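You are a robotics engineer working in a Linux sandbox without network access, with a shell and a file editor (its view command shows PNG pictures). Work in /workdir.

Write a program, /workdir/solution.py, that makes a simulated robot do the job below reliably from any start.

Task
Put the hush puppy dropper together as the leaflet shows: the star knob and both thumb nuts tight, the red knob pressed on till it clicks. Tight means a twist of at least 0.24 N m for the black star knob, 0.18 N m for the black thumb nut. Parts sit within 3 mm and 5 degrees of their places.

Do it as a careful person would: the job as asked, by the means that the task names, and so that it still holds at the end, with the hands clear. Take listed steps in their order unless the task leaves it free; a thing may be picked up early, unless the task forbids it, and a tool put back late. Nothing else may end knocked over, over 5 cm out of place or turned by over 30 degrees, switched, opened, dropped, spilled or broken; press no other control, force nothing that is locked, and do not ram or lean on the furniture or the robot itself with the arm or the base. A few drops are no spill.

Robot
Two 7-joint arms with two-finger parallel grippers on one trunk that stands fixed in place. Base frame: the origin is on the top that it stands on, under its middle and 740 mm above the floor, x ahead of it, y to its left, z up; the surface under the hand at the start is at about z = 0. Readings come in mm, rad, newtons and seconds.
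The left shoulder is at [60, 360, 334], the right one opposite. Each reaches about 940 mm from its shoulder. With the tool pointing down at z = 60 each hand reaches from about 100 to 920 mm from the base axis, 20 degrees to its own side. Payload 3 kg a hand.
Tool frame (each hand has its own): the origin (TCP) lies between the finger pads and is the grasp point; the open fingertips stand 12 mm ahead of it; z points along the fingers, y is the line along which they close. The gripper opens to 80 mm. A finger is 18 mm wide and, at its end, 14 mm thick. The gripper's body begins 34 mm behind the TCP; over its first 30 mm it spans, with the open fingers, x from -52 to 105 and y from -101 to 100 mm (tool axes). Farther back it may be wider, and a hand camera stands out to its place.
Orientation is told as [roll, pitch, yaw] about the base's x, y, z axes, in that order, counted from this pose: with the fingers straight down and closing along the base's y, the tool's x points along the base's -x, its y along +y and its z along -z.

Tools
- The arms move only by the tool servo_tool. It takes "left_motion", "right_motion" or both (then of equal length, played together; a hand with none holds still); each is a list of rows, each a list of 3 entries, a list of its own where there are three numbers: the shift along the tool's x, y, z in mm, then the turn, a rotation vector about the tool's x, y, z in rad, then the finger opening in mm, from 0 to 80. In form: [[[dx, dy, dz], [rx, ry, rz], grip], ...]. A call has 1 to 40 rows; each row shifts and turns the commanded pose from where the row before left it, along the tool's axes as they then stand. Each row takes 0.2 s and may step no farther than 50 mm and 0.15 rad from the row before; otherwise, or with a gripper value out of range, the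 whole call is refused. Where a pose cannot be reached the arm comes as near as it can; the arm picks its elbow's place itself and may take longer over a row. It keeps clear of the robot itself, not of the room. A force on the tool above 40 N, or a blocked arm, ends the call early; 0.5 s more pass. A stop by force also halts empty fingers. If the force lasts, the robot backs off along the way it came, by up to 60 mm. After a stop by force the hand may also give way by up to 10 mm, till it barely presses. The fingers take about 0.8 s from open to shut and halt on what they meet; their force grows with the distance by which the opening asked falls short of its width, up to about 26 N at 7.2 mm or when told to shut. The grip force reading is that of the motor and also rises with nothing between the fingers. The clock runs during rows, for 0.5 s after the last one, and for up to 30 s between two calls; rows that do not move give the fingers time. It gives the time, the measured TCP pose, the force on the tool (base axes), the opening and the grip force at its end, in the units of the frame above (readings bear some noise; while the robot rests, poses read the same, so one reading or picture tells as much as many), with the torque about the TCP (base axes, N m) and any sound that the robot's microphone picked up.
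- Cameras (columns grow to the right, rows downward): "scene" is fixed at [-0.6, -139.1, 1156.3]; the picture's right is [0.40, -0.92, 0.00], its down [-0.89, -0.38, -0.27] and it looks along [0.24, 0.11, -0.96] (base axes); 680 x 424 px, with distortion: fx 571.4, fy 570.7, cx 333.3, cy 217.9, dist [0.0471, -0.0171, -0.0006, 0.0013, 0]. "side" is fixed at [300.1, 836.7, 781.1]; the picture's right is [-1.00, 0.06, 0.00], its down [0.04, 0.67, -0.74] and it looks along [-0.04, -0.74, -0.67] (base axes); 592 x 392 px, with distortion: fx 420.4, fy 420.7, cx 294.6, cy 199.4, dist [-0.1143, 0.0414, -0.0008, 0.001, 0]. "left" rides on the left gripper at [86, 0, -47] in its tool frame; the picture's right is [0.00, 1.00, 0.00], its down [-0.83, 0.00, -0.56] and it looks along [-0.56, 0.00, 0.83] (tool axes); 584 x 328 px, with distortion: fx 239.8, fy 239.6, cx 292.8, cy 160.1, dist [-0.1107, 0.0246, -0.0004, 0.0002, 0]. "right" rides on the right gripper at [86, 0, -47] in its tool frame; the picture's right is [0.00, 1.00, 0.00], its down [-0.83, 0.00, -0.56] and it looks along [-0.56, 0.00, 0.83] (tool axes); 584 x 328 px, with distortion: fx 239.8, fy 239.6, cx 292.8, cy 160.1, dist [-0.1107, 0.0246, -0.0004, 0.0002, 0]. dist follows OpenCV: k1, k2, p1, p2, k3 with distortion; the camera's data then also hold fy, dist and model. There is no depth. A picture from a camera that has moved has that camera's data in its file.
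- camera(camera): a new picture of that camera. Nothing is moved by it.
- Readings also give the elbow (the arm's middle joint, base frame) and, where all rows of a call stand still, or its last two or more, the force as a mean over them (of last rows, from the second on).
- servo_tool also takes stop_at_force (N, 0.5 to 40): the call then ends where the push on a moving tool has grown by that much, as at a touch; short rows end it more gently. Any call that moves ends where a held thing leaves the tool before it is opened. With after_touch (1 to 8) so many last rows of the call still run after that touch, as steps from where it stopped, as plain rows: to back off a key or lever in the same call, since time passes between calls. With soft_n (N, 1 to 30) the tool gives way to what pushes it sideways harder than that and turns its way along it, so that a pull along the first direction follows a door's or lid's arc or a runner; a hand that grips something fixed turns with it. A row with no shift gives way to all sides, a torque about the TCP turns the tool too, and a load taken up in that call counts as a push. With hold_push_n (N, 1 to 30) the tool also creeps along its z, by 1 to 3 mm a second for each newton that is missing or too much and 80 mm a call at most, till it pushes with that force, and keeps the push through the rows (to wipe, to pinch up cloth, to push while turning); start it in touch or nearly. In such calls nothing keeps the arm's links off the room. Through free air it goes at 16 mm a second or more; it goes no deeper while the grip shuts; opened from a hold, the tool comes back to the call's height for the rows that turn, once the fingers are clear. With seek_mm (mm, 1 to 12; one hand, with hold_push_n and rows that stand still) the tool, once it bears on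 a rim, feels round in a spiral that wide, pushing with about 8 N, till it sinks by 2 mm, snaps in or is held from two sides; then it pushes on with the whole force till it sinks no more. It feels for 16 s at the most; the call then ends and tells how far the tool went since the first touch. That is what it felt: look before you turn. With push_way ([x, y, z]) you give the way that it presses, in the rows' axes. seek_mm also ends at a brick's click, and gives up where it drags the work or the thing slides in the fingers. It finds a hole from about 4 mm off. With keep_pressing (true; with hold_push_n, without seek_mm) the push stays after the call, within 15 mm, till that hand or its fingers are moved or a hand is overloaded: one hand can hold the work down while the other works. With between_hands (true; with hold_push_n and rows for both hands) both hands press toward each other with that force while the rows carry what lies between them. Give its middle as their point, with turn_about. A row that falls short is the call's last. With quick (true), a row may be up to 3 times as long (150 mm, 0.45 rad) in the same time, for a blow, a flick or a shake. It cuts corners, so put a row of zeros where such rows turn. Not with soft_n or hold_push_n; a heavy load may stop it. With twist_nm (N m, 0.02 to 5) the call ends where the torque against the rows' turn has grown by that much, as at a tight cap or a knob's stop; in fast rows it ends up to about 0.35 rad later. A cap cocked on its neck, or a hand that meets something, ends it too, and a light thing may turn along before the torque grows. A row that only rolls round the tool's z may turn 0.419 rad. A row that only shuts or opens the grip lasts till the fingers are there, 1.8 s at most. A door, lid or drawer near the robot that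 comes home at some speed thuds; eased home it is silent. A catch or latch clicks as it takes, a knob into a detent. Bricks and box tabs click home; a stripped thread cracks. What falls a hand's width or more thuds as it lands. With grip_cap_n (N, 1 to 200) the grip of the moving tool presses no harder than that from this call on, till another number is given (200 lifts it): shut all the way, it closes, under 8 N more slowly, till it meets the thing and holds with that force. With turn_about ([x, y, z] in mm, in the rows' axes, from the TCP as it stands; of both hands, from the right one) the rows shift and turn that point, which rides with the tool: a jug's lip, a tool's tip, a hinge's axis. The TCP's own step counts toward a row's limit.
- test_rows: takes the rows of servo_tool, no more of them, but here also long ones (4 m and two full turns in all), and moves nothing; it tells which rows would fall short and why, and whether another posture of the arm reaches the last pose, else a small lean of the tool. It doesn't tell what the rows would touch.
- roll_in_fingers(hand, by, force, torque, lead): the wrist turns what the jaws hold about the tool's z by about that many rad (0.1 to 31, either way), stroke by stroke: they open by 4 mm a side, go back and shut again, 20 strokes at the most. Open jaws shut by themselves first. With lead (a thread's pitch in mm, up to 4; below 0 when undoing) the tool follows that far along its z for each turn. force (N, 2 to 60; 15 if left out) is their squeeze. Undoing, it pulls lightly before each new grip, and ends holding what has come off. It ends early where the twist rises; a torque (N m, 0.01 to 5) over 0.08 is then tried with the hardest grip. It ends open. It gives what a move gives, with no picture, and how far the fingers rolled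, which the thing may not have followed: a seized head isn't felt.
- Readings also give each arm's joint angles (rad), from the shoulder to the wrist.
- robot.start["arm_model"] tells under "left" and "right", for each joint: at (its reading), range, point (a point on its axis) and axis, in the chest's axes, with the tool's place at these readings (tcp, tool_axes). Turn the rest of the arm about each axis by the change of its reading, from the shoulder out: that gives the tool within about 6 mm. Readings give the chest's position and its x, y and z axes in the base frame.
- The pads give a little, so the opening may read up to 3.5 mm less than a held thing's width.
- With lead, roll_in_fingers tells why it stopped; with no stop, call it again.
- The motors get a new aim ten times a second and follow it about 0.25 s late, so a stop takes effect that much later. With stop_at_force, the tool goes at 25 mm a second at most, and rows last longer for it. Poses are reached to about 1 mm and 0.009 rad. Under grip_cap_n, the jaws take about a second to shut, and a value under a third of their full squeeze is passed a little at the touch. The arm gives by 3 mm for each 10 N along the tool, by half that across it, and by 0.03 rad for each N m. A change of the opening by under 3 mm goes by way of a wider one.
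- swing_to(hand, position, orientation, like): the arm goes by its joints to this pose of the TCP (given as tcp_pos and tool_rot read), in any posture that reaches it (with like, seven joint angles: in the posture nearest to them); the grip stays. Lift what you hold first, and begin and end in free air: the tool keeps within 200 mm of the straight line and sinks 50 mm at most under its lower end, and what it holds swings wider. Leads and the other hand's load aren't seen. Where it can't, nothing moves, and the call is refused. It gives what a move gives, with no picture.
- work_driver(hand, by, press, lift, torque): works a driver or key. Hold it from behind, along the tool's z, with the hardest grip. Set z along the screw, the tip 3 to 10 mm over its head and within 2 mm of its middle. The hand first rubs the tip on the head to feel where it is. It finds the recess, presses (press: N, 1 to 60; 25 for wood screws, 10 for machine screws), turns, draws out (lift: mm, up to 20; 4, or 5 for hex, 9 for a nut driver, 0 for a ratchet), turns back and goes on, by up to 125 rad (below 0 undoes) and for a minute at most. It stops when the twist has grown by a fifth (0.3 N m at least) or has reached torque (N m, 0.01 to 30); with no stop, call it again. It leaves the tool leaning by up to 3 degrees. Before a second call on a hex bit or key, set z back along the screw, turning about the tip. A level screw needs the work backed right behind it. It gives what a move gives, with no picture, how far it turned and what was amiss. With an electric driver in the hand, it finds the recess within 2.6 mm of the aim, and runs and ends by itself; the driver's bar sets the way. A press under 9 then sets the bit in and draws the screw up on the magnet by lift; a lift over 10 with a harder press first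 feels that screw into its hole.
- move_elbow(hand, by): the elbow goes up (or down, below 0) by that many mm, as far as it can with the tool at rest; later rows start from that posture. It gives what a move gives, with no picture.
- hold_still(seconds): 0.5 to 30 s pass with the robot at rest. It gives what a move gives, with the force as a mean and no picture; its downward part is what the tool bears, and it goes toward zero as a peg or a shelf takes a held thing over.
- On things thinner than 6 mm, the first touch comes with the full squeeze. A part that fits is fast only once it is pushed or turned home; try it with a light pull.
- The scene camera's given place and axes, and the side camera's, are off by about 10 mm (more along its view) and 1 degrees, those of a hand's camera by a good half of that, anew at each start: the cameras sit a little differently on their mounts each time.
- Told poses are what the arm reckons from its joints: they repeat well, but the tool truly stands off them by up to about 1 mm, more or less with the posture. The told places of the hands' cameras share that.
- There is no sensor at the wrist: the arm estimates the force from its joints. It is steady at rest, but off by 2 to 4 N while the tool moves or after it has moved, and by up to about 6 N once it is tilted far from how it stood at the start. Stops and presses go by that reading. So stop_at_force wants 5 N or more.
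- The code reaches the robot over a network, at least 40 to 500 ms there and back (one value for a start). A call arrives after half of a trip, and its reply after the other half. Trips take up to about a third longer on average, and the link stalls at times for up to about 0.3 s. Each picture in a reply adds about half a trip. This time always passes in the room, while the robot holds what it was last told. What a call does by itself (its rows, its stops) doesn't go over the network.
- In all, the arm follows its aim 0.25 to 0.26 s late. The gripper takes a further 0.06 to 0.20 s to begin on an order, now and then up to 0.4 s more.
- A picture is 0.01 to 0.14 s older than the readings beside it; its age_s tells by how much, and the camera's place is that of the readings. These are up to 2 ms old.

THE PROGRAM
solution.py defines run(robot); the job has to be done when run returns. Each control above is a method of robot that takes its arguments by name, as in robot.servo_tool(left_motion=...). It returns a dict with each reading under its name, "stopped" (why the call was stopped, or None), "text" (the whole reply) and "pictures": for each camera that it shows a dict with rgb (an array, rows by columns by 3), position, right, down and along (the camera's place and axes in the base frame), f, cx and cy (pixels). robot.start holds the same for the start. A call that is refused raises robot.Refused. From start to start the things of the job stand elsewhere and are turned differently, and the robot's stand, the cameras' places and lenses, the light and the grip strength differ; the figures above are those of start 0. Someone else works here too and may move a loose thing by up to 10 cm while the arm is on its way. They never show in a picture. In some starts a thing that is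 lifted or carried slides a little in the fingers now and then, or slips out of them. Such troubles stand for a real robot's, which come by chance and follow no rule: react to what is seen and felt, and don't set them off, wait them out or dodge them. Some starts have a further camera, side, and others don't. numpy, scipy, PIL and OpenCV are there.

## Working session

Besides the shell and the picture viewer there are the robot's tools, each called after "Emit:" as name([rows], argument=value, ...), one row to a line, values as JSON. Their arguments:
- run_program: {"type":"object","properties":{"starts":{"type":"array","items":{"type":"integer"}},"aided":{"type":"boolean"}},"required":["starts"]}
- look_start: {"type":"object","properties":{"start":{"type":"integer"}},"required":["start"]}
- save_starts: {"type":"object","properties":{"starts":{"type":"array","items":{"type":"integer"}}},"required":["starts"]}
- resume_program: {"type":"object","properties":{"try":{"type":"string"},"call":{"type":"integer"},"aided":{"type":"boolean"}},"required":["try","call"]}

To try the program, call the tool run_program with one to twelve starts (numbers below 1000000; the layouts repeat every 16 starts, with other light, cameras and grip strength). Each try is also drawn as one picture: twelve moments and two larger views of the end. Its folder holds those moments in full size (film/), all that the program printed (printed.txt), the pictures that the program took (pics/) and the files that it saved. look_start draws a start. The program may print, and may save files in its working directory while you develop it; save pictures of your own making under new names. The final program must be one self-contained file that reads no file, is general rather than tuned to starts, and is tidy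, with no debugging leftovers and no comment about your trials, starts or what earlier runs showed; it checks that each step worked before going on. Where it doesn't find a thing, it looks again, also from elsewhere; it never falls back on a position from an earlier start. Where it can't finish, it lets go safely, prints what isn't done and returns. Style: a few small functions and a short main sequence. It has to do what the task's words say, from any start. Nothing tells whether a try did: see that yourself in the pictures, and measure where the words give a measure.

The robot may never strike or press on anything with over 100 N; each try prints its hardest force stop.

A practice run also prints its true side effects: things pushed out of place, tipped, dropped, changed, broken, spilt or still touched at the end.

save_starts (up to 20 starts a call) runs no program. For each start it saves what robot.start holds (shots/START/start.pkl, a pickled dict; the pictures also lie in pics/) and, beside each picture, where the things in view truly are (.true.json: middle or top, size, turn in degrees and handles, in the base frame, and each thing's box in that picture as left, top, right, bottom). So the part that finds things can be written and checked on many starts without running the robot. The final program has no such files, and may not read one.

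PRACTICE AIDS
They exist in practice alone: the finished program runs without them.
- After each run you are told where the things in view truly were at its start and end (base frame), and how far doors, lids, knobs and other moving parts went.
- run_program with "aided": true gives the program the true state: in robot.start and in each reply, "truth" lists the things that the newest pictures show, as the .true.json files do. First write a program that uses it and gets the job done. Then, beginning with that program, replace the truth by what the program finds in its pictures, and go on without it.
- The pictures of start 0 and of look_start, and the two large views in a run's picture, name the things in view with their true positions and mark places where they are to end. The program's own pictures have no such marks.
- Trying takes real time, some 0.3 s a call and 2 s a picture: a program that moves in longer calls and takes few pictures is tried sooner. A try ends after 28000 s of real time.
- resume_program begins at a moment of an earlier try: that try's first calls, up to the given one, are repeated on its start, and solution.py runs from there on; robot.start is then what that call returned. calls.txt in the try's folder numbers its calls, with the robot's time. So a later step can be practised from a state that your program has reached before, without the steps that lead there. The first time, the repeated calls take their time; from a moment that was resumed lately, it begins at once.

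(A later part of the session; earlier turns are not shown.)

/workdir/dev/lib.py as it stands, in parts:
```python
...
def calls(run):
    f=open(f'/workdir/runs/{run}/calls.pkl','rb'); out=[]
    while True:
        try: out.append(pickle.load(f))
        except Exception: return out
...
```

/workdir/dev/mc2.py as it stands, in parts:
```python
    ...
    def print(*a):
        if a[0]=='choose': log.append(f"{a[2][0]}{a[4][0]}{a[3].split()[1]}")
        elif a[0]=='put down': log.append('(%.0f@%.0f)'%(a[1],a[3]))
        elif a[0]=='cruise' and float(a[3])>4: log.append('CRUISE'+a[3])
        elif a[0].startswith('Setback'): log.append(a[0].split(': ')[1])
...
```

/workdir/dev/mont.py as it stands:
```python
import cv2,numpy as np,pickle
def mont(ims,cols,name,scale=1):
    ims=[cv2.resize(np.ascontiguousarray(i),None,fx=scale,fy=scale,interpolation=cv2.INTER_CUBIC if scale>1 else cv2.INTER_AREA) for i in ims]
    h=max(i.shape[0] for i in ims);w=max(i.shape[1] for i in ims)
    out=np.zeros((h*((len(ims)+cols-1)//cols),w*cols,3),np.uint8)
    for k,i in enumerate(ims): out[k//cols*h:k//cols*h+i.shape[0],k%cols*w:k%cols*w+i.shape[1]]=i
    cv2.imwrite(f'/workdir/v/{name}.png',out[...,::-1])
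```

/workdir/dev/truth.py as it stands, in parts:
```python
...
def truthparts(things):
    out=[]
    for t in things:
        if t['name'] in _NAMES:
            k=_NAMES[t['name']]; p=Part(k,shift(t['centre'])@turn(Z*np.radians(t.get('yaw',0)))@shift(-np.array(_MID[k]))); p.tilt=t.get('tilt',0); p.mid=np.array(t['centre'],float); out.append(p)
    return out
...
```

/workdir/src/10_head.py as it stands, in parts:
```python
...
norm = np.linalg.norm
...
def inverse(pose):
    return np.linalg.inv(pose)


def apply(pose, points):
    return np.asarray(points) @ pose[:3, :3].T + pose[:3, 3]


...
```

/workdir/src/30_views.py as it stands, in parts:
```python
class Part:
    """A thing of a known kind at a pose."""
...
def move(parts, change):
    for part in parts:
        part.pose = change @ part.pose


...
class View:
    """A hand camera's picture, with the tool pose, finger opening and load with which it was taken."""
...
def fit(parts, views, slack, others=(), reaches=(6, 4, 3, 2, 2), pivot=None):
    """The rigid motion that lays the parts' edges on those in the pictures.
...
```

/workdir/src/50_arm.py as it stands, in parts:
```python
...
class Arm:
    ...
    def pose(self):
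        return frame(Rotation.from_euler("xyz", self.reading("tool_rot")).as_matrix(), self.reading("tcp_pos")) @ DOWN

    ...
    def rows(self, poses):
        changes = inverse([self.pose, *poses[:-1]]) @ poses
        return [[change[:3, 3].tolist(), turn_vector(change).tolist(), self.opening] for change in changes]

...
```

View /workdir/v/a.png

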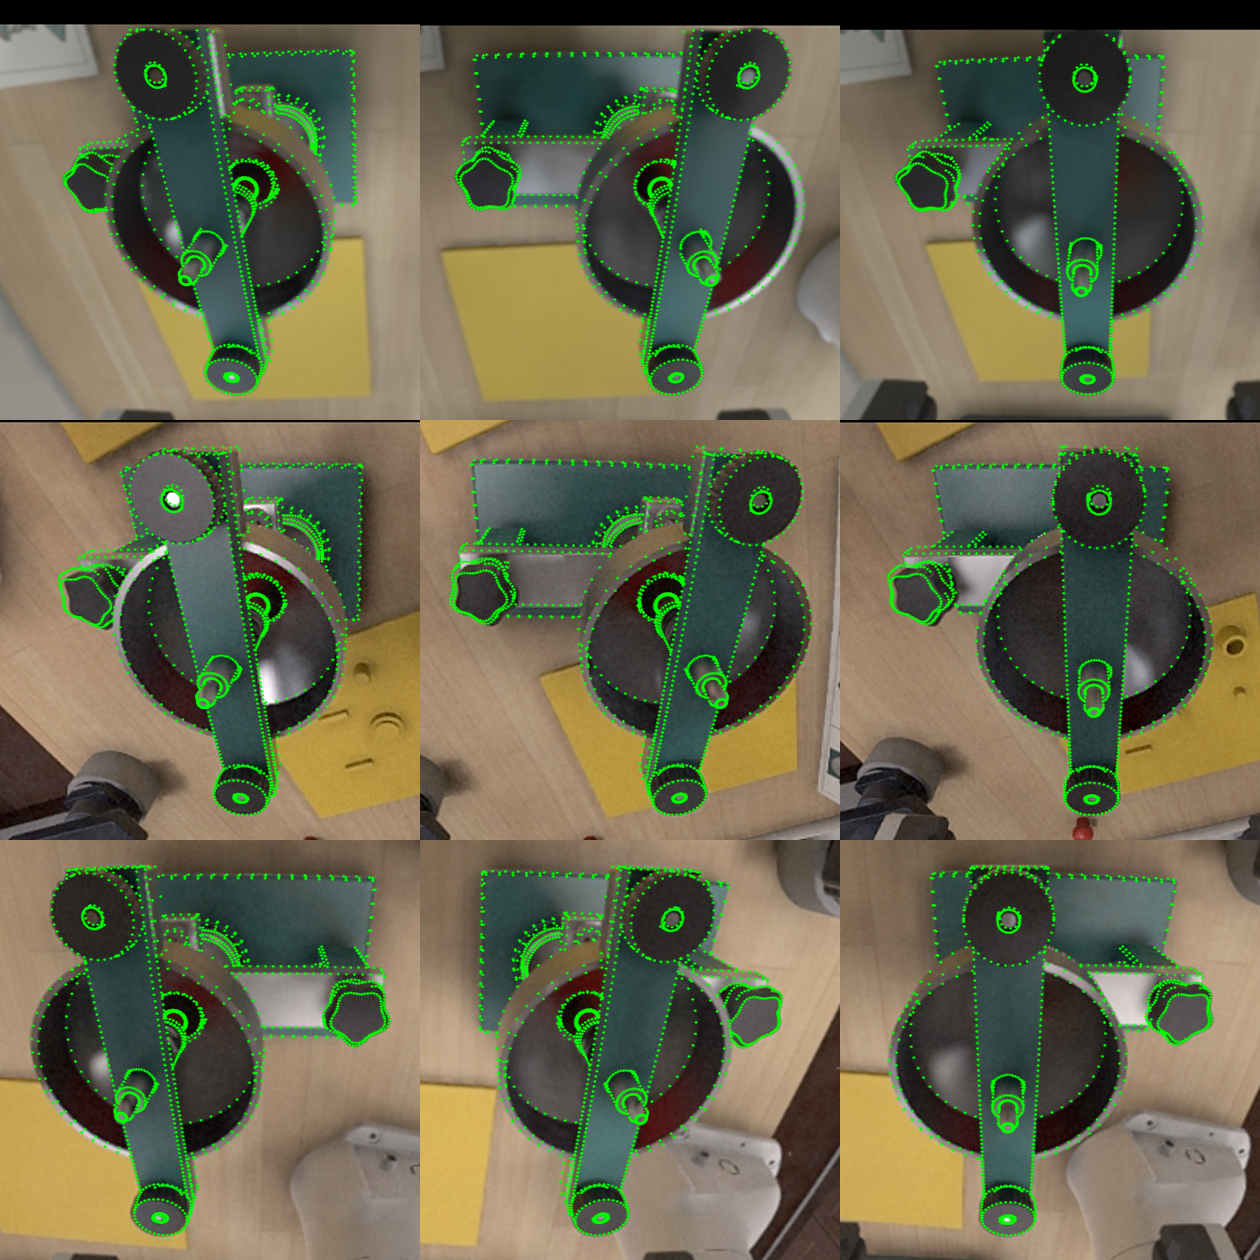

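```bash
cd /workdir && export OMP_NUM_THREADS=1 OPENBLAS_NUM_THREADS=1 && cat > dev/t93.py <<'EOF'
exec(open('/workdir/dev/lib.py').read())
D=pickle.load(open('/workdir/dev/sq.pkl','rb')); rows=[]; seen=set()
def adj(parts,V,allp,slack,reaches): move(parts,fit(parts,V,slack,[o for o in allp if o not in parts],reaches))
for d in D:
    if d['run'] in seen: continue
    seen.add(d['run'])
    V=[View(*v) for v in d['views']]; P=[Part(*p) for p in d['seated']]; K={p.kind:p for p in P}; TP=truthparts(d['truth']); T={p.kind:p for p in TP}
    sw=[p for p in P if p.kind not in('stand','cup','star knob')]
    for parts in ([P[0]],sw): adj(parts,V,P,(5,5,1e-3,1e-4,1e-4,.05),(8,5,3,2))
    rel=lambda k:(inverse(P[0].pose)@K[k].pose)[0,3]
    S=T['stand'].pose.copy(); S[:2,3]+=(T['star knob'].mid-apply(S,(0,105,0)))[:2]/2; Si=inverse(S)
    true=np.mean([apply(Si,T[k].mid)[0] for k in('nozzle','hopper','plunger','bridge')]+[np.mean([apply(Si,p.mid)[0] for p in TP if p.kind=='thumb nut'])])
    side=np.sign(apply(Si,V[-1].eye)[0]); e=[rel('bridge')-true,rel('hopper')-true,apply(Si,P[0].pose[:3,3])[0]]
    adj([K['hopper']],V,P,(2,2,1e-3,1e-4,1e-4,.05),(3,2,2)); e+=[rel('hopper')-true]
    adj([K['hopper']],V,P,(2,2,2,1e-4,1e-4,.05),(3,2,2)); e+=[rel('hopper')-true]
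    adj([P[0]],V,P,(2,2,2,1e-4,1e-4,.05),(3,2,2)); e+=[rel('hopper')-true]
    rows.append([side,*e]); print(d['run'][:3],d['run'][9:],d['side'][0],'%+d'%side,' '.join('%+.1f'%x for x in e),'z %.1f %.1f'%(P[0].pose[2,3],K['hopper'].pose[2,3]))
R=np.array(rows); print('mean',R[:,1:].mean(0),'std',R[:,1:].std(0)); Q=R[:,1:]*R[:,:1]; print('sided mean',Q.mean(0),'std',Q.std(0))
EOF
python3 dev/t93.py
```

```text
025 32 r +1 -0.9 -0.7 +0.1 -0.7 -0.8 -0.8 z 0.1 116.8
025 39 r -1 +0.6 +0.2 -0.3 +0.3 +0.3 +0.3 z -0.2 116.7
025 44 r +1 +0.7 +1.1 -1.5 +1.0 +1.1 +1.2 z -0.0 117.2
025 46 r +1 -0.5 +0.8 -0.5 +0.5 +0.5 +0.4 z -0.3 116.8
025 47 l -1 -1.3 -0.8 +0.6 -0.7 -0.8 -0.8 z -0.3 116.9
025 49 r +1 -1.7 -0.2 +0.0 -0.4 -0.4 -0.4 z -0.2 116.9
025 50 r +1 -1.2 -0.5 +0.2 -0.8 -0.6 -0.6 z -0.1 116.9
025 56 r -1 +0.2 +0.7 -0.5 +0.6 +0.7 +0.7 z 0.2 116.9
026 53 r -1 +0.8 +0.5 -0.2 +0.6 +0.6 +0.5 z -0.1 116.9
026 54 r +1 -0.4 +0.6 -0.7 +0.3 +0.4 +0.2 z -0.2 117.0
026 57 r +1 +0.3 -0.3 +0.3 -0.5 -0.5 -0.5 z -0.0 117.1
026 61 r +1 -0.3 +0.4 -0.7 +0.4 +0.2 +0.2 z 0.2 116.6
026 63 l -1 +0.4 -0.4 +1.0 -0.2 -0.4 -0.4 z 0.2 117.7
026 67 r +1 -0.8 -0.2 +0.2 -0.3 -0.3 -0.3 z -0.1 116.9
026 68 r +1 -0.4 -0.0 -0.0 -0.3 -0.3 -0.5 z -0.2 117.3
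027 58 r +1 +0.5 +1.3 -1.0 +1.2 +1.3 +0.8 z -0.2 116.6
027 63 l -1 -0.8 +0.2 +0.8 +0.2 +0.1 +0.1 z 0.4 117.6
027 65 r +1 -2.1 -1.1 +1.4 -1.1 -1.1 -1.0 z -0.2 116.8
027 66 r +1 +0.0 +0.5 -0.5 +0.3 +0.3 +0.3 z -0.1 116.8
027 68 r +1 +1.9 +1.3 -1.5 +1.2 +1.2 +0.8 z -0.4 117.0
027 71 l +1 -1.4 +0.2 -0.4 -0.1 -0.1 -0.0 z -0.2 117.1
027 72 r -1 -1.7 -1.0 +1.4 -1.2 -1.3 -1.3 z -0.2 117.1
027 76 r +1 -0.2 -0.1 +0.0 -0.1 +0.0 -0.2 z -0.4 116.7
027 78 r +1 -0.2 +0.3 -0.3 +0.2 +0.1 +0.1 z -0.2 116.6
027 80 r +1 +0.2 +0.3 -1.0 +0.4 +0.4 -0.0 z -0.3 116.5
mean [-0.33  0.12 -0.11  0.03  0.03 -0.05] std [0.93 0.65 0.76 0.64 0.66 0.6 ]
sided mean [-0.19  0.17 -0.34  0.05  0.08  0.02] std [0.97 0.64 0.69 0.64 0.65 0.6 ]
```

```bash
cd /workdir && export OMP_NUM_THREADS=1 OPENBLAS_NUM_THREADS=1 && cat > dev/t94.py <<'EOF'
exec(open('/workdir/dev/lib.py').read())
D=pickle.load(open('/workdir/dev/sq.pkl','rb')); prev=None
def adj(parts,V,allp,slack,reaches): move(parts,fit(parts,V,slack,[o for o in allp if o not in parts],reaches))
yaw=lambda P:np.degrees(np.arctan(P[1,0]/P[0,0]))
for d in D:
    V=[View(*v) for v in d['views']]; P=[Part(*p) for p in d['seated']]; K={p.kind:p for p in P}
    sw=[p for p in P if p.kind not in('stand','cup','star knob')]
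    for parts in ([P[0]],sw): adj(parts,V,P,(5,5,1e-3,1e-4,1e-4,.05),(8,5,3,2))
    adj([p for p in P if p.kind in('hopper','thumb nut','bridge')],V,P,(2,2,1e-3,1e-4,1e-4,.05),(4,3,2,2))
    for k in ('hopper','arm'): adj([K[k]],V,P,(2,2,1e-3,1e-4,1e-4,.05),(3,2,2))
    Si=inverse(P[0].pose); st='hop x %+.1f yaw %+.1f arm x %+.1f yaw %+.1f'%((Si@K['hopper'].pose)[0,3],yaw(Si@K['hopper'].pose),(Si@K['arm'].pose)[0,3],yaw(Si@K['arm'].pose))
    if prev and prev[0]==d['run']:
        C=calls(d['run'])[prev[1]:d['q']]; h=d['side']; F=[(np.array(r[h+'_ft_force'])@P[0].pose[:3,:3],r[h+'_wrist_torque'][2],apply(Si,r[h+'_tcp_pos'])[0]) for n,k,r in C if h+'_ft_force' in r and r[h+'_gripper_width']<30]
        m=inverse(prev[2])@P[0].pose
        print(d['run'][9:],prev[3],'->',st,'| stand %+.1f %+.1f deg'%(m[0,3],yaw(m)),'dF',(F[-1][0]-F[0][0]).round(1),'dT %.2f'%(F[-1][1]-F[0][1]),'tcp %+.1f'%(F[-1][2]-F[0][2]))
    else: print('   ',d['run'][9:],st)
    prev=d['run'],d['q'],P[0].pose,st
EOF
python3 dev/t94.py
```

```text
    32 hop x -1.1 yaw -0.6 arm x -0.2 yaw -0.3
    39 hop x +0.3 yaw -0.7 arm x +0.2 yaw +0.2
    44 hop x +1.8 yaw +0.0 arm x +2.2 yaw +0.6
44 hop x +1.8 yaw +0.0 arm x +2.2 yaw +0.6 -> hop x +0.2 yaw -0.4 arm x +0.9 yaw +0.0 | stand +1.0 +0.5 deg dF [ 2.9 -1.   0. ] dT 0.01 tcp -1.8
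    46 hop x +0.1 yaw +0.7 arm x +0.4 yaw +0.2
    47 hop x +0.1 yaw -0.6 arm x -0.2 yaw -0.0
    49 hop x -1.6 yaw -0.4 arm x -0.9 yaw -0.4
49 hop x -1.6 yaw -0.4 arm x -0.9 yaw -0.4 -> hop x -0.9 yaw +1.0 arm x -0.6 yaw -0.3 | stand -0.1 +0.0 deg dF [-1.5 -0.5 -0.1] dT 0.00 tcp +2.5
49 hop x -0.9 yaw +1.0 arm x -0.6 yaw -0.3 -> hop x -0.9 yaw +1.2 arm x -0.6 yaw -0.2 | stand -0.1 -0.1 deg dF [-3.  -0.   0.4] dT -0.39 tcp +1.8
    50 hop x -0.9 yaw +0.0 arm x -0.3 yaw +0.1
50 hop x -0.9 yaw +0.0 arm x -0.3 yaw +0.1 -> hop x -0.2 yaw +0.5 arm x +0.1 yaw +0.4 | stand -0.1 +0.1 deg dF [ 0.  -0.4  2.4] dT -0.16 tcp +0.7
    56 hop x +0.2 yaw -0.0 arm x -0.0 yaw +0.4
    53 hop x -0.7 yaw -0.8 arm x -1.1 yaw -0.5
    54 hop x +0.7 yaw -0.2 arm x +0.9 yaw +0.5
    57 hop x -2.3 yaw -0.2 arm x -1.4 yaw -0.2
57 hop x -2.3 yaw -0.2 arm x -1.4 yaw -0.2 -> hop x -0.9 yaw +0.2 arm x -1.0 yaw -0.1 | stand -0.3 +0.1 deg dF [-1.2  0.6 -0.4] dT -0.08 tcp +1.8
    61 hop x -1.2 yaw -0.4 arm x -0.7 yaw -0.6
61 hop x -1.2 yaw -0.4 arm x -0.7 yaw -0.6 -> hop x +0.1 yaw +0.8 arm x -0.1 yaw -0.0 | stand -0.2 -0.2 deg dF [-1.8 -1.1 -1.9] dT -0.08 tcp +1.6
    63 hop x +0.1 yaw -0.3 arm x -0.9 yaw -0.6
    67 hop x -0.3 yaw +0.3 arm x +0.0 yaw +0.0
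    68 hop x +0.3 yaw +0.5 arm x +0.9 yaw +0.7
    58 hop x -1.8 yaw -1.6 arm x -1.5 yaw -1.0
58 hop x -1.8 yaw -1.6 arm x -1.5 yaw -1.0 -> hop x +0.5 yaw -0.5 arm x +0.1 yaw +0.2 | stand +0.5 +0.1 deg dF [-0.5 -1.3 -0.5] dT 0.01 tcp +3.0
    63 hop x -0.4 yaw -0.0 arm x -1.0 yaw -0.1
63 hop x -0.4 yaw -0.0 arm x -1.0 yaw -0.1 -> hop x -0.4 yaw +0.8 arm x -1.1 yaw -0.2 | stand +0.3 -0.0 deg dF [-3.2  0.1 -0. ] dT -0.05 tcp +0.9
    65 hop x -1.1 yaw +0.9 arm x -0.9 yaw +2.0
65 hop x -1.1 yaw +0.9 arm x -0.9 yaw +2.0 -> hop x +1.3 yaw +1.3 arm x +1.1 yaw +0.6 | stand -0.4 -0.0 deg dF [-0.3  1.3 -0.5] dT -0.08 tcp +2.5
    66 hop x -1.6 yaw +0.1 arm x -1.4 yaw -0.4
66 hop x -1.6 yaw +0.1 arm x -1.4 yaw -0.4 -> hop x -0.1 yaw +0.8 arm x +0.2 yaw +0.4 | stand -0.2 -0.1 deg dF [ 0.2 -0.5  0.4] dT 0.10 tcp +1.3
    68 hop x -0.7 yaw -1.0 arm x +0.1 yaw -0.4
    71 hop x +2.0 yaw +0.4 arm x +1.8 yaw +0.5
    72 hop x +1.6 yaw +0.5 arm x +1.3 yaw +0.8
    76 hop x +0.6 yaw +0.4 arm x +1.1 yaw +0.2
    78 hop x -3.3 yaw -0.7 arm x -2.2 yaw -1.1
78 hop x -3.3 yaw -0.7 arm x -2.2 yaw -1.1 -> hop x -1.9 yaw +0.6 arm x -1.6 yaw -0.6 | stand -0.5 -0.1 deg dF [-0.8 -1.3 -1.4] dT -0.04 tcp +3.1
78 hop x -1.9 yaw +0.6 arm x -1.6 yaw -0.6 -> hop x -1.9 yaw +0.9 arm x -1.4 yaw -0.5 | stand +0.1 +0.0 deg dF [ 1.1  0.8 -0.7] dT -0.29 tcp +1.8
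    80 hop x -2.0 yaw -0.4 arm x -1.8 yaw -0.7
80 hop x -2.0 yaw -0.4 arm x -1.8 yaw -0.7 -> hop x +1.0 yaw +1.0 arm x +1.1 yaw +0.8 | stand -0.9 -0.2 deg dF [ 0.6 -1.4  0.4] dT 0.16 tcp +2.1
```

```bash
cd /workdir && export OMP_NUM_THREADS=1 OPENBLAS_NUM_THREADS=1 && cat > /tmp/d.py <<'EOF'
exec(open('/workdir/dev/lib.py').read())
D=pickle.load(open('/workdir/dev/sq.pkl','rb')); R={}
for d in D:
    N=[p for k,p in d['seated'] if k=='thumb nut']; T=[t['centre'] for t in d['truth'] if 'nut' in t['name']]
    R[d['run']]=norm((N[0]-N[1])[:2,3]),norm(np.subtract(*T)[:2])
R=np.array(list(R.values())); print(R.T.round(1),R.mean(0))
EOF
python3 /tmp/d.py; grep -h "seated thumb" runs/027_*/log.txt | cut -c1-150 | head -20; grep -h -A1 "felt" runs/027_start{58,63,65}/log.txt | grep felt | awk 'NR%2==0' | cut -c1-70 | head -50
```

```text
[[138.6 137.4 137.5 138.  138.  137.9 138.3 137.8 138.3 137.7 138.6 138.2 139.1 137.7 138.2 138.1 138.7 138.5 138.1 138.  137.7 138.8 138.3 138.1 138.8]
 [138.2 137.8 138.  138.3 137.7 138.  138.1 138.1 138.1 137.5 138.  138.  137.8 138.  138.  138.1 138.1 138.  138.  138.  137.8 138.1 137.5 138.5 138.4]] [138.19 138.01]
[958 1549] seated thumb nut [0.77 0.3  6.09] 0.69 at [315.1 141.3 212.3] lean 0.0 | err [ 0.1  0.3 -0.7] tilt 0
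[1032 1684] seated thumb nut [ 1.02  0.74 -0.34] 0.70 at [314.8 143.  206.2] lean 0.0 | err [-0.2  0.  -0.8] tilt 0
[1099 1785] seated thumb nut [-0.91 -0.69  6.86] 0.66 at [324.4 281.2 213.5] lean 0.0 | err [-0.6  0.2  0.5] tilt 0
[1178 1932] seated thumb nut [-0.26 -0.77 -0.18] 0.57 at [322.8 280.7 206.2] lean 0.0 | err [-0.2 -0.3 -0.8] tilt 0
[889 1238] seated thumb nut [ 0.23 -0.9   5.75] 0.74 at [338.   53.  212.4] lean 0.0 | err [ 0.  -0.  -0.6] tilt 0
[963 1362] seated thumb nut [ 0.41 -0.49 -0.4 ] 0.68 at [338.   52.7 206.1] lean 0.0 | err [-1.  -0.3 -0.9] tilt 0
[1030 1450] seated thumb nut [0.38 0.82 6.46] 0.78 at [353.3 -85.2 213.7] lean 0.0 | err [0.3 0.8 0.7] tilt 0
[1104 1575] seated thumb nut [-0.38  0.7   0.36] 0.63 at [353.3 -86.1 207.6] lean 0.0 | err [ 0.3 -0.1  0.6] tilt 0
[894 1351] seated thumb nut [0.1  0.85 5.34] 0.75 at [343.9 145.3 212.2] lean 0.0 | err [-0.1  0.3 -0.8] tilt 0
[968 1484] seated thumb nut [0.06 0.71 0.06] 0.62 at [345.5 145.3 206.9] lean 0.0 | err [-0.5  0.3 -0.1] tilt 0
[1034 1581] seated thumb nut [ 0.15 -0.63  5.45] 0.77 at [344.3 283.6 212.2] lean 0.0 | err [-0.7 -0.4 -0.8] tilt 0
[1108 1713] seated thumb nut [-1.5  -0.61 -0.4 ] 0.69 at [344.8 283.7 206.3] lean 0.0 | err [-0.2 -0.3 -0.7] tilt 0
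[829 1126] seated thumb nut [0.4  0.38 5.97] 0.78 at [318.1 129.4 212.5] lean 0.0 | err [ 0.1  0.4 -0.5] tilt 0
[903 1248] seated thumb nut [ 0.7   1.03 -0.23] 0.71 at [319.1 129.6 206.7] lean 0.0 | err [ 0.1 -0.4 -0.3] tilt 0
[970 1337] seated thumb nut [ 0.03 -0.8   5.85] 0.75 at [320.1 268.5 212.6] lean 0.0 | err [ 0.1  0.5 -0.4] tilt 0
[1049 1470] seated thumb nut [-0.16 -0.61  0.22] 0.62 at [321.  268.5 207. ] lean 0.0 | err [-0.  -0.5 -0. ] tilt 0
[1642 2536] seated thumb nut [0.4  0.46 5.63] 0.68 at [346.  130.5 212.6] lean 0.0 | err [-0.   0.5 -0.4] tilt 0
[1716 2660] seated thumb nut [ 0.4   0.95 -0.71] 0.68 at [346.5 131.  206.4] lean 0.0 | err [-0.5  0.  -0.6] tilt 0
[1778 2735] seated thumb nut [ 0.28 -0.76  5.19] 0.72 at [344.5 270.2 212. ] lean 0.0 | err [-0.5  0.2 -1. ] tilt 0
[1852 2860] seated thumb nut [ 0.5  -0.85 -0.51] 0.59 at [346.5 270.9 206.3] lean 0.0 | err [-0.5 -0.1 -0.7] tilt 0
[152 269] felt [ 0.38 -0.03  0.83] [1.  1.  0.8]
[215 382] felt [ 0.59 -0.23  0.14] [ 0.6  0.9 -1.6]
[276 465] felt [0.34 1.02 7.55] [-0.2 -1.  -0.4]
[549 939] felt [0.72 0.15 1.  ] [0.2 1.9 3.2]
[640 1066] felt [ 0.06 -0.29 11.77] [ 0.2  1.2 -1.1]
[700 1176] felt [ 0.73  2.76 -1.33] [-1.5  0.5 -2. ]
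[761 1267] felt [ 1.09  0.62 -0.54] [-0.8 -2.3  0. ]
[822 1363] felt [-0.23  0.6   4.23] [-0.7  0.5  0.6]
[883 1446] felt [0.47 0.63 0.5 ] [-1.3  1.3  2.2]
[945 1535] felt [ 0.59 -0.27  6.63] [0.2 0.5 1.1]
[1086 1771] felt [0.29 0.04 5.96] [-1.  -1.3  1.6]
[1265 2066] felt [ 0.76 -0.26 -0.53] [0.7 0.5 2.8]
[148 226] felt [ 0.48  0.21 -0.16] [-0.5  2.3  2.3]
[210 306] felt [0.45 0.58 0.32] [-0.6 -0.6  0. ]
[271 378] felt [-0.41 -0.01  7.59] [0.7 2.3 2.3]
[490 712] felt [ 0.43  0.53 -0.06] [2.5 0.4 1.2]
[578 827] felt [-0.06  0.09 13.31] [-1.7 -0.3  1.8]
[639 909] felt [ 0.54  0.85 -0.67] [ 1.1 -0.8 -0.3]
[700 990] felt [-0.04  0.32 -0.32] [-0.3  0.3  0.6]
[761 1068] felt [-1.85  0.57  4.53] [0.7 1.  1.6]
[815 1152] felt [-0.13  3.21 -0.01] [-3.7 -1.9  8.1]
[876 1227] felt [0.31 0.02 5.83] [1.5 1.2 2.4]
[1017 1439] felt [ 0.4  -0.73  6.6 ] [0.5 0.7 0.4]
[1186 1679] felt [0.87 0.79 0.29] [-1.2 -0.5  4.2]
[148 258] felt [-0.52  0.31  0.44] [1.  0.6 1.2]
[209 353] felt [ 0.27 -0.31 -0.02] [ 1.2  0.3 -2.3]
[320 500] felt [ 0.29 -0.24  7.43] [0.3 0.6 0.4]
[456 721] felt [0.46 0.49 0.46] [-0.1  0.5  0.6]
[543 830] felt [-0.11 -0.53 12.62] [1.4 1.2 0.5]
[626 957] felt [-0.12 -0.24 -0.2 ] [-0.8  2.8 -1.2]
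[692 1059] felt [-0.49  0.43 -0.71] [0.4 0.2 0.7]
[753 1157] felt [-0.15  0.04  4.24] [-0.7  0.3  0.2]
[814 1238] felt [0.1  0.4  0.07] [ 1.6 -0.1  1.3]
[881 1336] felt [ 0.81 -0.15  6.23] [0.9 1.8 1.4]
[1021 1568] felt [ 0.02 -0.04  5.99] [ 0.2 -0.7  0. ]
[1195 1840] felt [-0.38 -0.54 -0.34] [0.7 0.3 1.9]
```

```bash
cd /workdir && dev/L 027_start78 1 2 190 | head -14; echo; dev/L 027_start76 3 4 170 | grep -v "adjust\|cruise" | head -30; echo; dev/L 027_start68 2 3 170 | grep -v "adjust\|cruise\|\] P " | head -40
```

```text
[163 234] ===== 1 arm
[163 234] choose arm right total 1.5 direct fitter right 0.1 tilt 0 world 0 [0. 44. 14.]
[166 250] cruise right 10 0.7 [[299.0, 207.0, 186.0], [420.0, 342.0, 189.0], [304.0, 375.0, 187.0]] [0. 0. -0. 0. 0. -0. -0.5]
[183 268] seen arm 0.75 [-0.46 0.56 0.42] at [259.3 375.7 7.9] lean 0.0 | err [-0.2 0.7 -0.1] tilt 0
[190 268] Setback with the arm: the arm is out of reach
[190 268] choose arm right total 2.7 direct fitter right 0.1 tilt 0 world 0 [0. 58. 14.]
[192 270] cruise right 0 1.1 [[314.0, 372.0, 187.0], [316.0, 375.0, 187.0], [317.0, 376.0, 187.0]] [0.5 -0.3 -1.2 0.1 1.1 -0.3 2.8]
[193 274] REFUSED swing_to it found no way there; nothing moved [316. 375. 187.]
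[208 294] seen arm 0.66 [-0.5 -0.43 0.16] at [258.8 375.2 8.1] lean 0.0 | err [-0.7 0.3 0.1] tilt 0
[213 301] gripped 35.8 23.8 [0. -1.3 1.8]
[216 304] load [-0.15 -0.03 -0.16] [0.04 0.14 -0.05] 0.49 -> 0.50 at [258.9 375.8 57.7] lean 0.1 | err [-0.5 -0.1 -0.4] tilt 0
[218 305] cruise right 1 0.4 [[317.0, 376.0, 90.0], [370.0, 301.0, 127.0], [397.0, 200.0, 165.0]] [0.7 -0.4 -1.1 0.1 1. -0.3 -0.5]
[233 322] load [-0.01 0.01 -0.03] [-0.02 0.03 0.06] 0.46 -> 0.46 at [339.9 210.5 143.9] lean 0.4 | err [0.5 0.1 0.1] tilt 1
[233 322] adjust stand 2 [-0.14 -0.24 -0.] 0.82 at [339.6 210.3 -0.] lean 0.0 | err [-1. -0.2 -0.5] tilt 0

[452 702] ===== 3 nozzle
[452 702] choose nozzle left total 9.7 STAGED fitter left 0.5 tilt 60 world 60 [0. -8. 44.]
[473 731] seen nozzle 0.76 [0.36 0.32 2.08] at [546.2 0.7 1.1] lean 0.0 | err [0.2 -0.3 1.1] tilt 0
[473 731] choose nozzle left total 9.1 STAGED fitter left 0.5 tilt 60 world 60 [0. -8. 44.]
[490 750] seen nozzle 0.76 [0.33 -0.16 -0.26] at [546.5 0.6 0.9] lean 0.0 | err [0.5 -0.4 0.9] tilt 0
[495 759] gripped 43.5 38.1 [1.7 1. 0.9]
[498 762] load [-0.61 0.03 -1.41] [-0. -7.82 -0.02] 0.18 -> 0.33 at [545.5 6.4 51.6] lean 7.8 | err [-0.6 3.7 1.4] tilt 0
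[498 762] put down 2.803796755512019 [529.88 140. 1.83] 9.999999999999975
[506 783] load [-0.01 -0.05 0.01] [-0. -0.03 -0.01] 0.32 -> 0.32 at [529.2 140.4 51.5] lean 10.3 | err [-3.8 0.4 1.1] tilt 2
[510 791] choose nozzle left total 0.7 direct fitter left 0.5 tilt 0 world 0 [0. 0. 48.]
[531 822] seen nozzle 0.74 [7.44 0.4 0.71] at [538.5 139.6 0.2] lean 0.0 | err [0.5 0.6 0.2] tilt 0
[531 822] choose nozzle left total 0.7 direct fitter left 0.5 tilt 0 world 0 [0. 0. 48.]
[548 841] seen nozzle 0.73 [-0.12 -0.08 -0.] at [538.4 139.6 0.2] lean 0.0 | err [0.4 0.6 0.2] tilt 0
[553 850] gripped 43.9 37.6 [-0.6 0.9 0.]
[556 853] load [-0. 0.05 -0.05] [-0.02 0.04 0.] 0.67 -> 0.67 at [538.3 139.7 50.1] lean 0.0 | err [0.3 0.6 0.1] tilt 0
[571 876] MOVED white nozzle [203. 43. 181.] -> [215. 0. 100.] tilt 2 hand 92
[572 877] Setback with the nozzle: the nozzle slipped out of the fingers
[672 1051] found bridge 0.83 at [310. -235.1 15.4] lean 0.0 | err [-0. -0.1 -0.6] tilt 0
[672 1051] found hopper 0.58 at [407.7 335. 8.7] lean 0.0 | err [-0.3 -0. 0.2] tilt 0
[672 1051] found ring 0.76 at [360. -229.3 16.6] lean 0.0 | err [-0. 0.7 0.1] tilt 0
[672 1051] found plunger 0.67 at [445.1 -149.9 8.9] lean 0.0 | err [0.1 0.1 0.9] tilt 0
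[672 1051] found red knob 0.77 at [261.4 -398.3 -0.7] lean 0.0 | err [-0.6 -0.3 -1.1] tilt 0
[672 1051] found nozzle 0.58 at [216.4 0.2 69.4] lean 0.0 | err [0.4 0.2 -0.6] tilt 0
[672 1051] found thumb nut 0.86 at [444.7 -458.2 -1.7] lean 0.0 | err [0.7 -1.2 -1.7] tilt 0
[672 1051] found thumb nut 0.85 at [351.4 -441.3 -0.3] lean 0.0 | err [-0.6 -0.3 -0.3] tilt 0
[672 1051] found spring 0.84 at [448.1 15.2 -0.8] lean 0.0 | err [-0.9 -0.8 -0.6] tilt 0
[672 1051] ===== 4 ring

[226 337] ===== 2 star knob
[226 337] choose star knob left total 0.9 direct fitter right 0.0 tilt 15 world 15 [1. 0. 20.]
[247 363] seen star knob 0.71 [-0.22 -0.14 -0.04] at [329.1 -210.3 -0.1] lean 0.0 | err [0.1 -0.3 -0.1] tilt 0
[252 371] gripped 34.2 40.2 [0. 0.9 1.2]
[253 372] MOVED black star knob [329. -210. 14.] -> [387. -240. 17.] tilt 178 hand 85
[253 372] Setback with the star knob: the star knob slipped out of the fingers
[254 374] MOVED black star knob [387. -240. 17.] -> [396. -242. 14.] tilt 180 hand 93
[353 531] found bridge 0.77 at [310.2 -35. 14.8] lean 0.0 | err [0.2 -0. -1.2] tilt 0
[353 531] found hopper 0.64 at [374.9 555.6 9.] lean 0.0 | err [-0.1 -0.4 0.5] tilt 0
[353 531] found ring 0.68 at [360.1 -29.7 15.8] lean 0.0 | err [0.1 0.3 -0.7] tilt 0
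[353 531] found plunger 0.56 at [444.9 49.9 9.3] lean 0.0 | err [-0.1 -0.1 1.3] tilt 0
[353 531] found red knob 0.84 at [140. 79. 0.2] lean 0.0 | err [-0. 0. -0.2] tilt 0
[353 531] found nozzle 0.72 at [211.3 165.1 0.6] lean 0.0 | err [0.3 0.1 0.6] tilt 0
[353 531] found thumb nut 0.89 at [143.4 232.4 -0.] lean 0.0 | err [0.4 0.4 -0.] tilt 0
[353 531] found thumb nut 0.78 at [318.2 96.3 1.9] lean 30.9 | err [0.4 -0.1 -2.1] tilt 33
[353 531] found star knob 0.78 at [396.4 -242.3 26.6] lean 180.0 | err [0.4 -0.3 -1.4] tilt 180
[353 531] found spring 0.70 at [462.5 -204.9 7.3] lean 90.0 | err [0.5 -0.7 -1.7] tilt 90
[353 531] choose star knob left total 24.5 STAGED fitter right 0.0 tilt 165 world 15 [1. -2. 11.]
[379 597] seen star knob 0.71 [0.11 0.26 1.04] at [396.5 -242.1 27.6] lean 180.0 | err [0.5 -0.1 -0.4] tilt 180
[384 606] gripped 34.0 40.1 [-0.2 -0.2 2.4]
[387 609] load [-0.08 0.17 -0.19] [0.02 0.05 -0.01] 0.65 -> 0.71 at [396.4 -242.2 78.] lean 179.9 | err [-0.6 0.8 0.] tilt 180
[387 609] put down 20.620468038693424 [356.09 -123.01 49.] 89.99999999999999
[394 626] load [-0.06 0.17 -0.05] [0.01 -0. -0.] 0.72 -> 0.75 at [356.6 -123.4 98.3] lean 89.7 | err [0.6 0.7 0.4] tilt 90
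[398 633] choose star knob left total 2.2 direct fitter right 0.0 tilt 45 world 30 [1. 0. 20.]
[419 660] seen star knob 0.77 [4.18 1.51 0.29] at [357.1 -124.1 25.3] lean 90.3 | err [0.2 -0. 0.3] tilt 90
[419 660] choose star knob left total 4.2 direct fitter right 0.0 tilt 60 world 30 [1. 0. 20.]
[436 688] seen star knob 0.74 [-0.11 0.07 -0.92] at [357. -124. 24.4] lean 90.0 | err [0.1 0.1 -0.6] tilt 90
[441 696] gripped 34.1 39.4 [0.4 2.1 3.3]
[444 699] load [0.52 -0.31 -0.95] [0.01 -0.29 -0.08] 0.54 -> 0.61 at [357.1 -124.3 75.3] lean 89.8 | err [0.2 0.8 0.4] tilt 90
[461 723] load [0.08 -0.09 0.06] [-0. -0.03 -0.01] 0.66 -> 0.68 at [450.1 199.3 156.8] lean 0.3 | err [0.2 0.3 -0.2] tilt 0
[464 728] felt [-0.69 -0.68 7.84] [-0.6 1.3 3.]
[464 728] felt [-0.69 -0.68 7.84] [-0.6 1.3 3.]
[477 739] seated star knob [-1.22 -1.37 7.63] 0.77 at [449.5 199.5 111.5] lean 0.0 | err [-0.5 -0.5 0.5] tilt 0
[533 848] STOP servo_tool stopped in row 10 (left hand): the torque grew by the amount asked; the commanded pose is now the measured one
[538 857] STOP servo_tool stopped in row 2 (left hand): the torque grew by the amount asked; the commanded pose is now the measured one
[551 869] seated star knob [0.21 -0.17 -0.31] 0.69 at [450.7 201.6 103.5] lean 0.0 | err [-0.3 0.6 -0.5] tilt 0
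[551 869] ===== 3 nozzle
```

```bash
cd /workdir && grep -h "P tight" -B2 runs/027_start{58,63,71}/log.txt | sed 's/  */ /g' | cut -c1-190 | head -40; grep -h "hardest\|force" runs/027_start*/printed.txt | head
```

```text
[349 602] P shut [424.1 207.2 128.4] q7 -2.49 yaw -159 w 33.8 [ 1.1 5.4 -1. ] -0.22 | [424.0, 207.0, 118.0] -83.0 0 (52.0, 0)
[350 604] STOP servo_tool stopped in row 3 (right hand): the torque grew by the amount asked; the commanded pose is now the measured one
[350 604] P tight [424. 207.2 128.4] q7 -2.47 yaw -161 w 34.2 [-0.3 0.4 0.2] -0.41 | [424.0, 207.0, 118.0] -83.0 0 (52.0, 0)
--
[1018 1668] P shut [314.3 140.4 224.7] q7 -2.66 yaw -143 w 25.5 [0.8 0.7 0.8] -0.24 | [317.0, 142.0, 215.0] -78.0 1 (89.0, 1)
[1019 1670] STOP servo_tool stopped in row 4 (right hand): the torque grew by the amount asked; the commanded pose is now the measured one
[1019 1670] P tight [313.2 141.4 224.6] q7 -2.55 yaw -149 w 25.1 [-0.1 1.2 -1.5] -0.19 | [316.0, 143.0, 214.0] -80.0 1 (86.0, 1)
--
[1164 1917] P shut [324.8 281.7 224.4] q7 -2.56 yaw -146 w 25.1 [-0.2 0.2 0.9] -0.25 | [321.0, 279.0, 214.0] -35.0 0 (89.0, 0)
[1165 1919] STOP servo_tool stopped in row 5 (right hand): the torque grew by the amount asked; the commanded pose is now the measured one
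[1165 1919] P tight [325.2 281.9 224.8] q7 -2.45 yaw -153 w 25.1 [-1. 2.1 -0.2] -0.28 | [322.0, 280.0, 215.0] -39.0 1 (87.0, 1)
--
[349 506] P shut [449.4 -6. 127.9] q7 -1.95 yaw 155 w 34.0 [-0.7 -0.9 1.5] -0.17 | [450.0, -6.0, 118.0] 49.0 0 (-12.0, 0)
[350 507] STOP servo_tool stopped in row 3 (right hand): the torque grew by the amount asked; the commanded pose is now the measured one
[350 507] P tight [449.4 -6.1 127.9] q7 -1.93 yaw 153 w 34.0 [0.9 3.1 0.9] -0.54 | [450.0, -6.0, 118.0] 48.0 0 (-12.0, 0)
--
[949 1349] P shut [337.8 53.9 224.9] q7 -2.75 yaw -146 w 25.3 [-0.8 -0.2 0.9] -0.3 | [336.0, 53.0, 213.0] 11.0 1 (-83.0, 1)
[950 1350] STOP servo_tool stopped in row 4 (right hand): the torque grew by the amount asked; the commanded pose is now the measured one
[950 1350] P tight [338.7 53.9 225.6] q7 -2.66 yaw -151 w 25.3 [-0.3 2.9 0.8] -0.15 | [337.0, 53.0, 214.0] 7.0 1 (-84.0, 1)
--
[1090 1561] P shut [352.8 -86.2 225.4] q7 1.10 yaw 6 w 25.5 [-0.4 0.8 -1. ] 0.04 | [353.0, -86.0, 214.0] -14.0 0 (-83.0, 0)
[1091 1564] STOP servo_tool stopped in row 8 (left hand): the torque grew by the amount asked; the commanded pose is now the measured one
[1091 1564] P tight [352.6 -86. 225.6] q7 0.83 yaw -10 w 25.3 [ 0.4 0. -0.8] 0.06 | [353.0, -86.0, 214.0] -30.0 0 (-84.0, 0)
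--
[363 576] P shut [248.9 226.5 128.5] q7 -1.31 yaw 159 w 34.1 [-1.1 0.3 -1.7] -0.15 | [248.0, 226.0, 118.0] -158.0 0 (-93.0, 0)
[364 577] STOP servo_tool stopped in row 3 (right hand): the torque grew by the amount asked; the commanded pose is now the measured one
[364 577] P tight [249. 226.5 128.4] q7 -1.26 yaw 156 w 34.1 [-1.6 0.1 -1.8] -0.46 | [248.0, 226.0, 118.0] -158.0 0 (-93.0, 0)
--
[906 1379] P shut [370.2 254.6 224.2] q7 -2.80 yaw -134 w 25.3 [-1.5 -0.6 -1. ] -0.12 | [369.0, 254.0, 214.0] -158.0 0 (-110.0, 0)
[907 1380] STOP servo_tool stopped in row 4 (right hand): the torque grew by the amount asked; the commanded pose is now the measured one
[907 1380] P tight [370.7 254.5 224.8] q7 -2.72 yaw -139 w 25.3 [-2.7 1.9 -1.4] -0.33 | [370.0, 254.0, 214.0] -161.0 0 (-110.0, 0)
--
[1047 1616] P shut [320.9 123.4 225.4] q7 1.16 yaw 27 w 25.3 [ 0.7 -0.2 0.8] 0.04 | [322.0, 124.0, 214.0] 93.0 0 (-110.0, 0)
[1048 1618] STOP servo_tool stopped in row 4 (left hand): the torque grew by the amount asked; the commanded pose is now the measured one
[1048 1618] P tight [320.3 123.5 225.2] q7 1.04 yaw 20 w 25.3 [-0.2 0.7 -0.5] 0.17 | [322.0, 124.0, 214.0] 87.0 0 (-111.0, 0)
```

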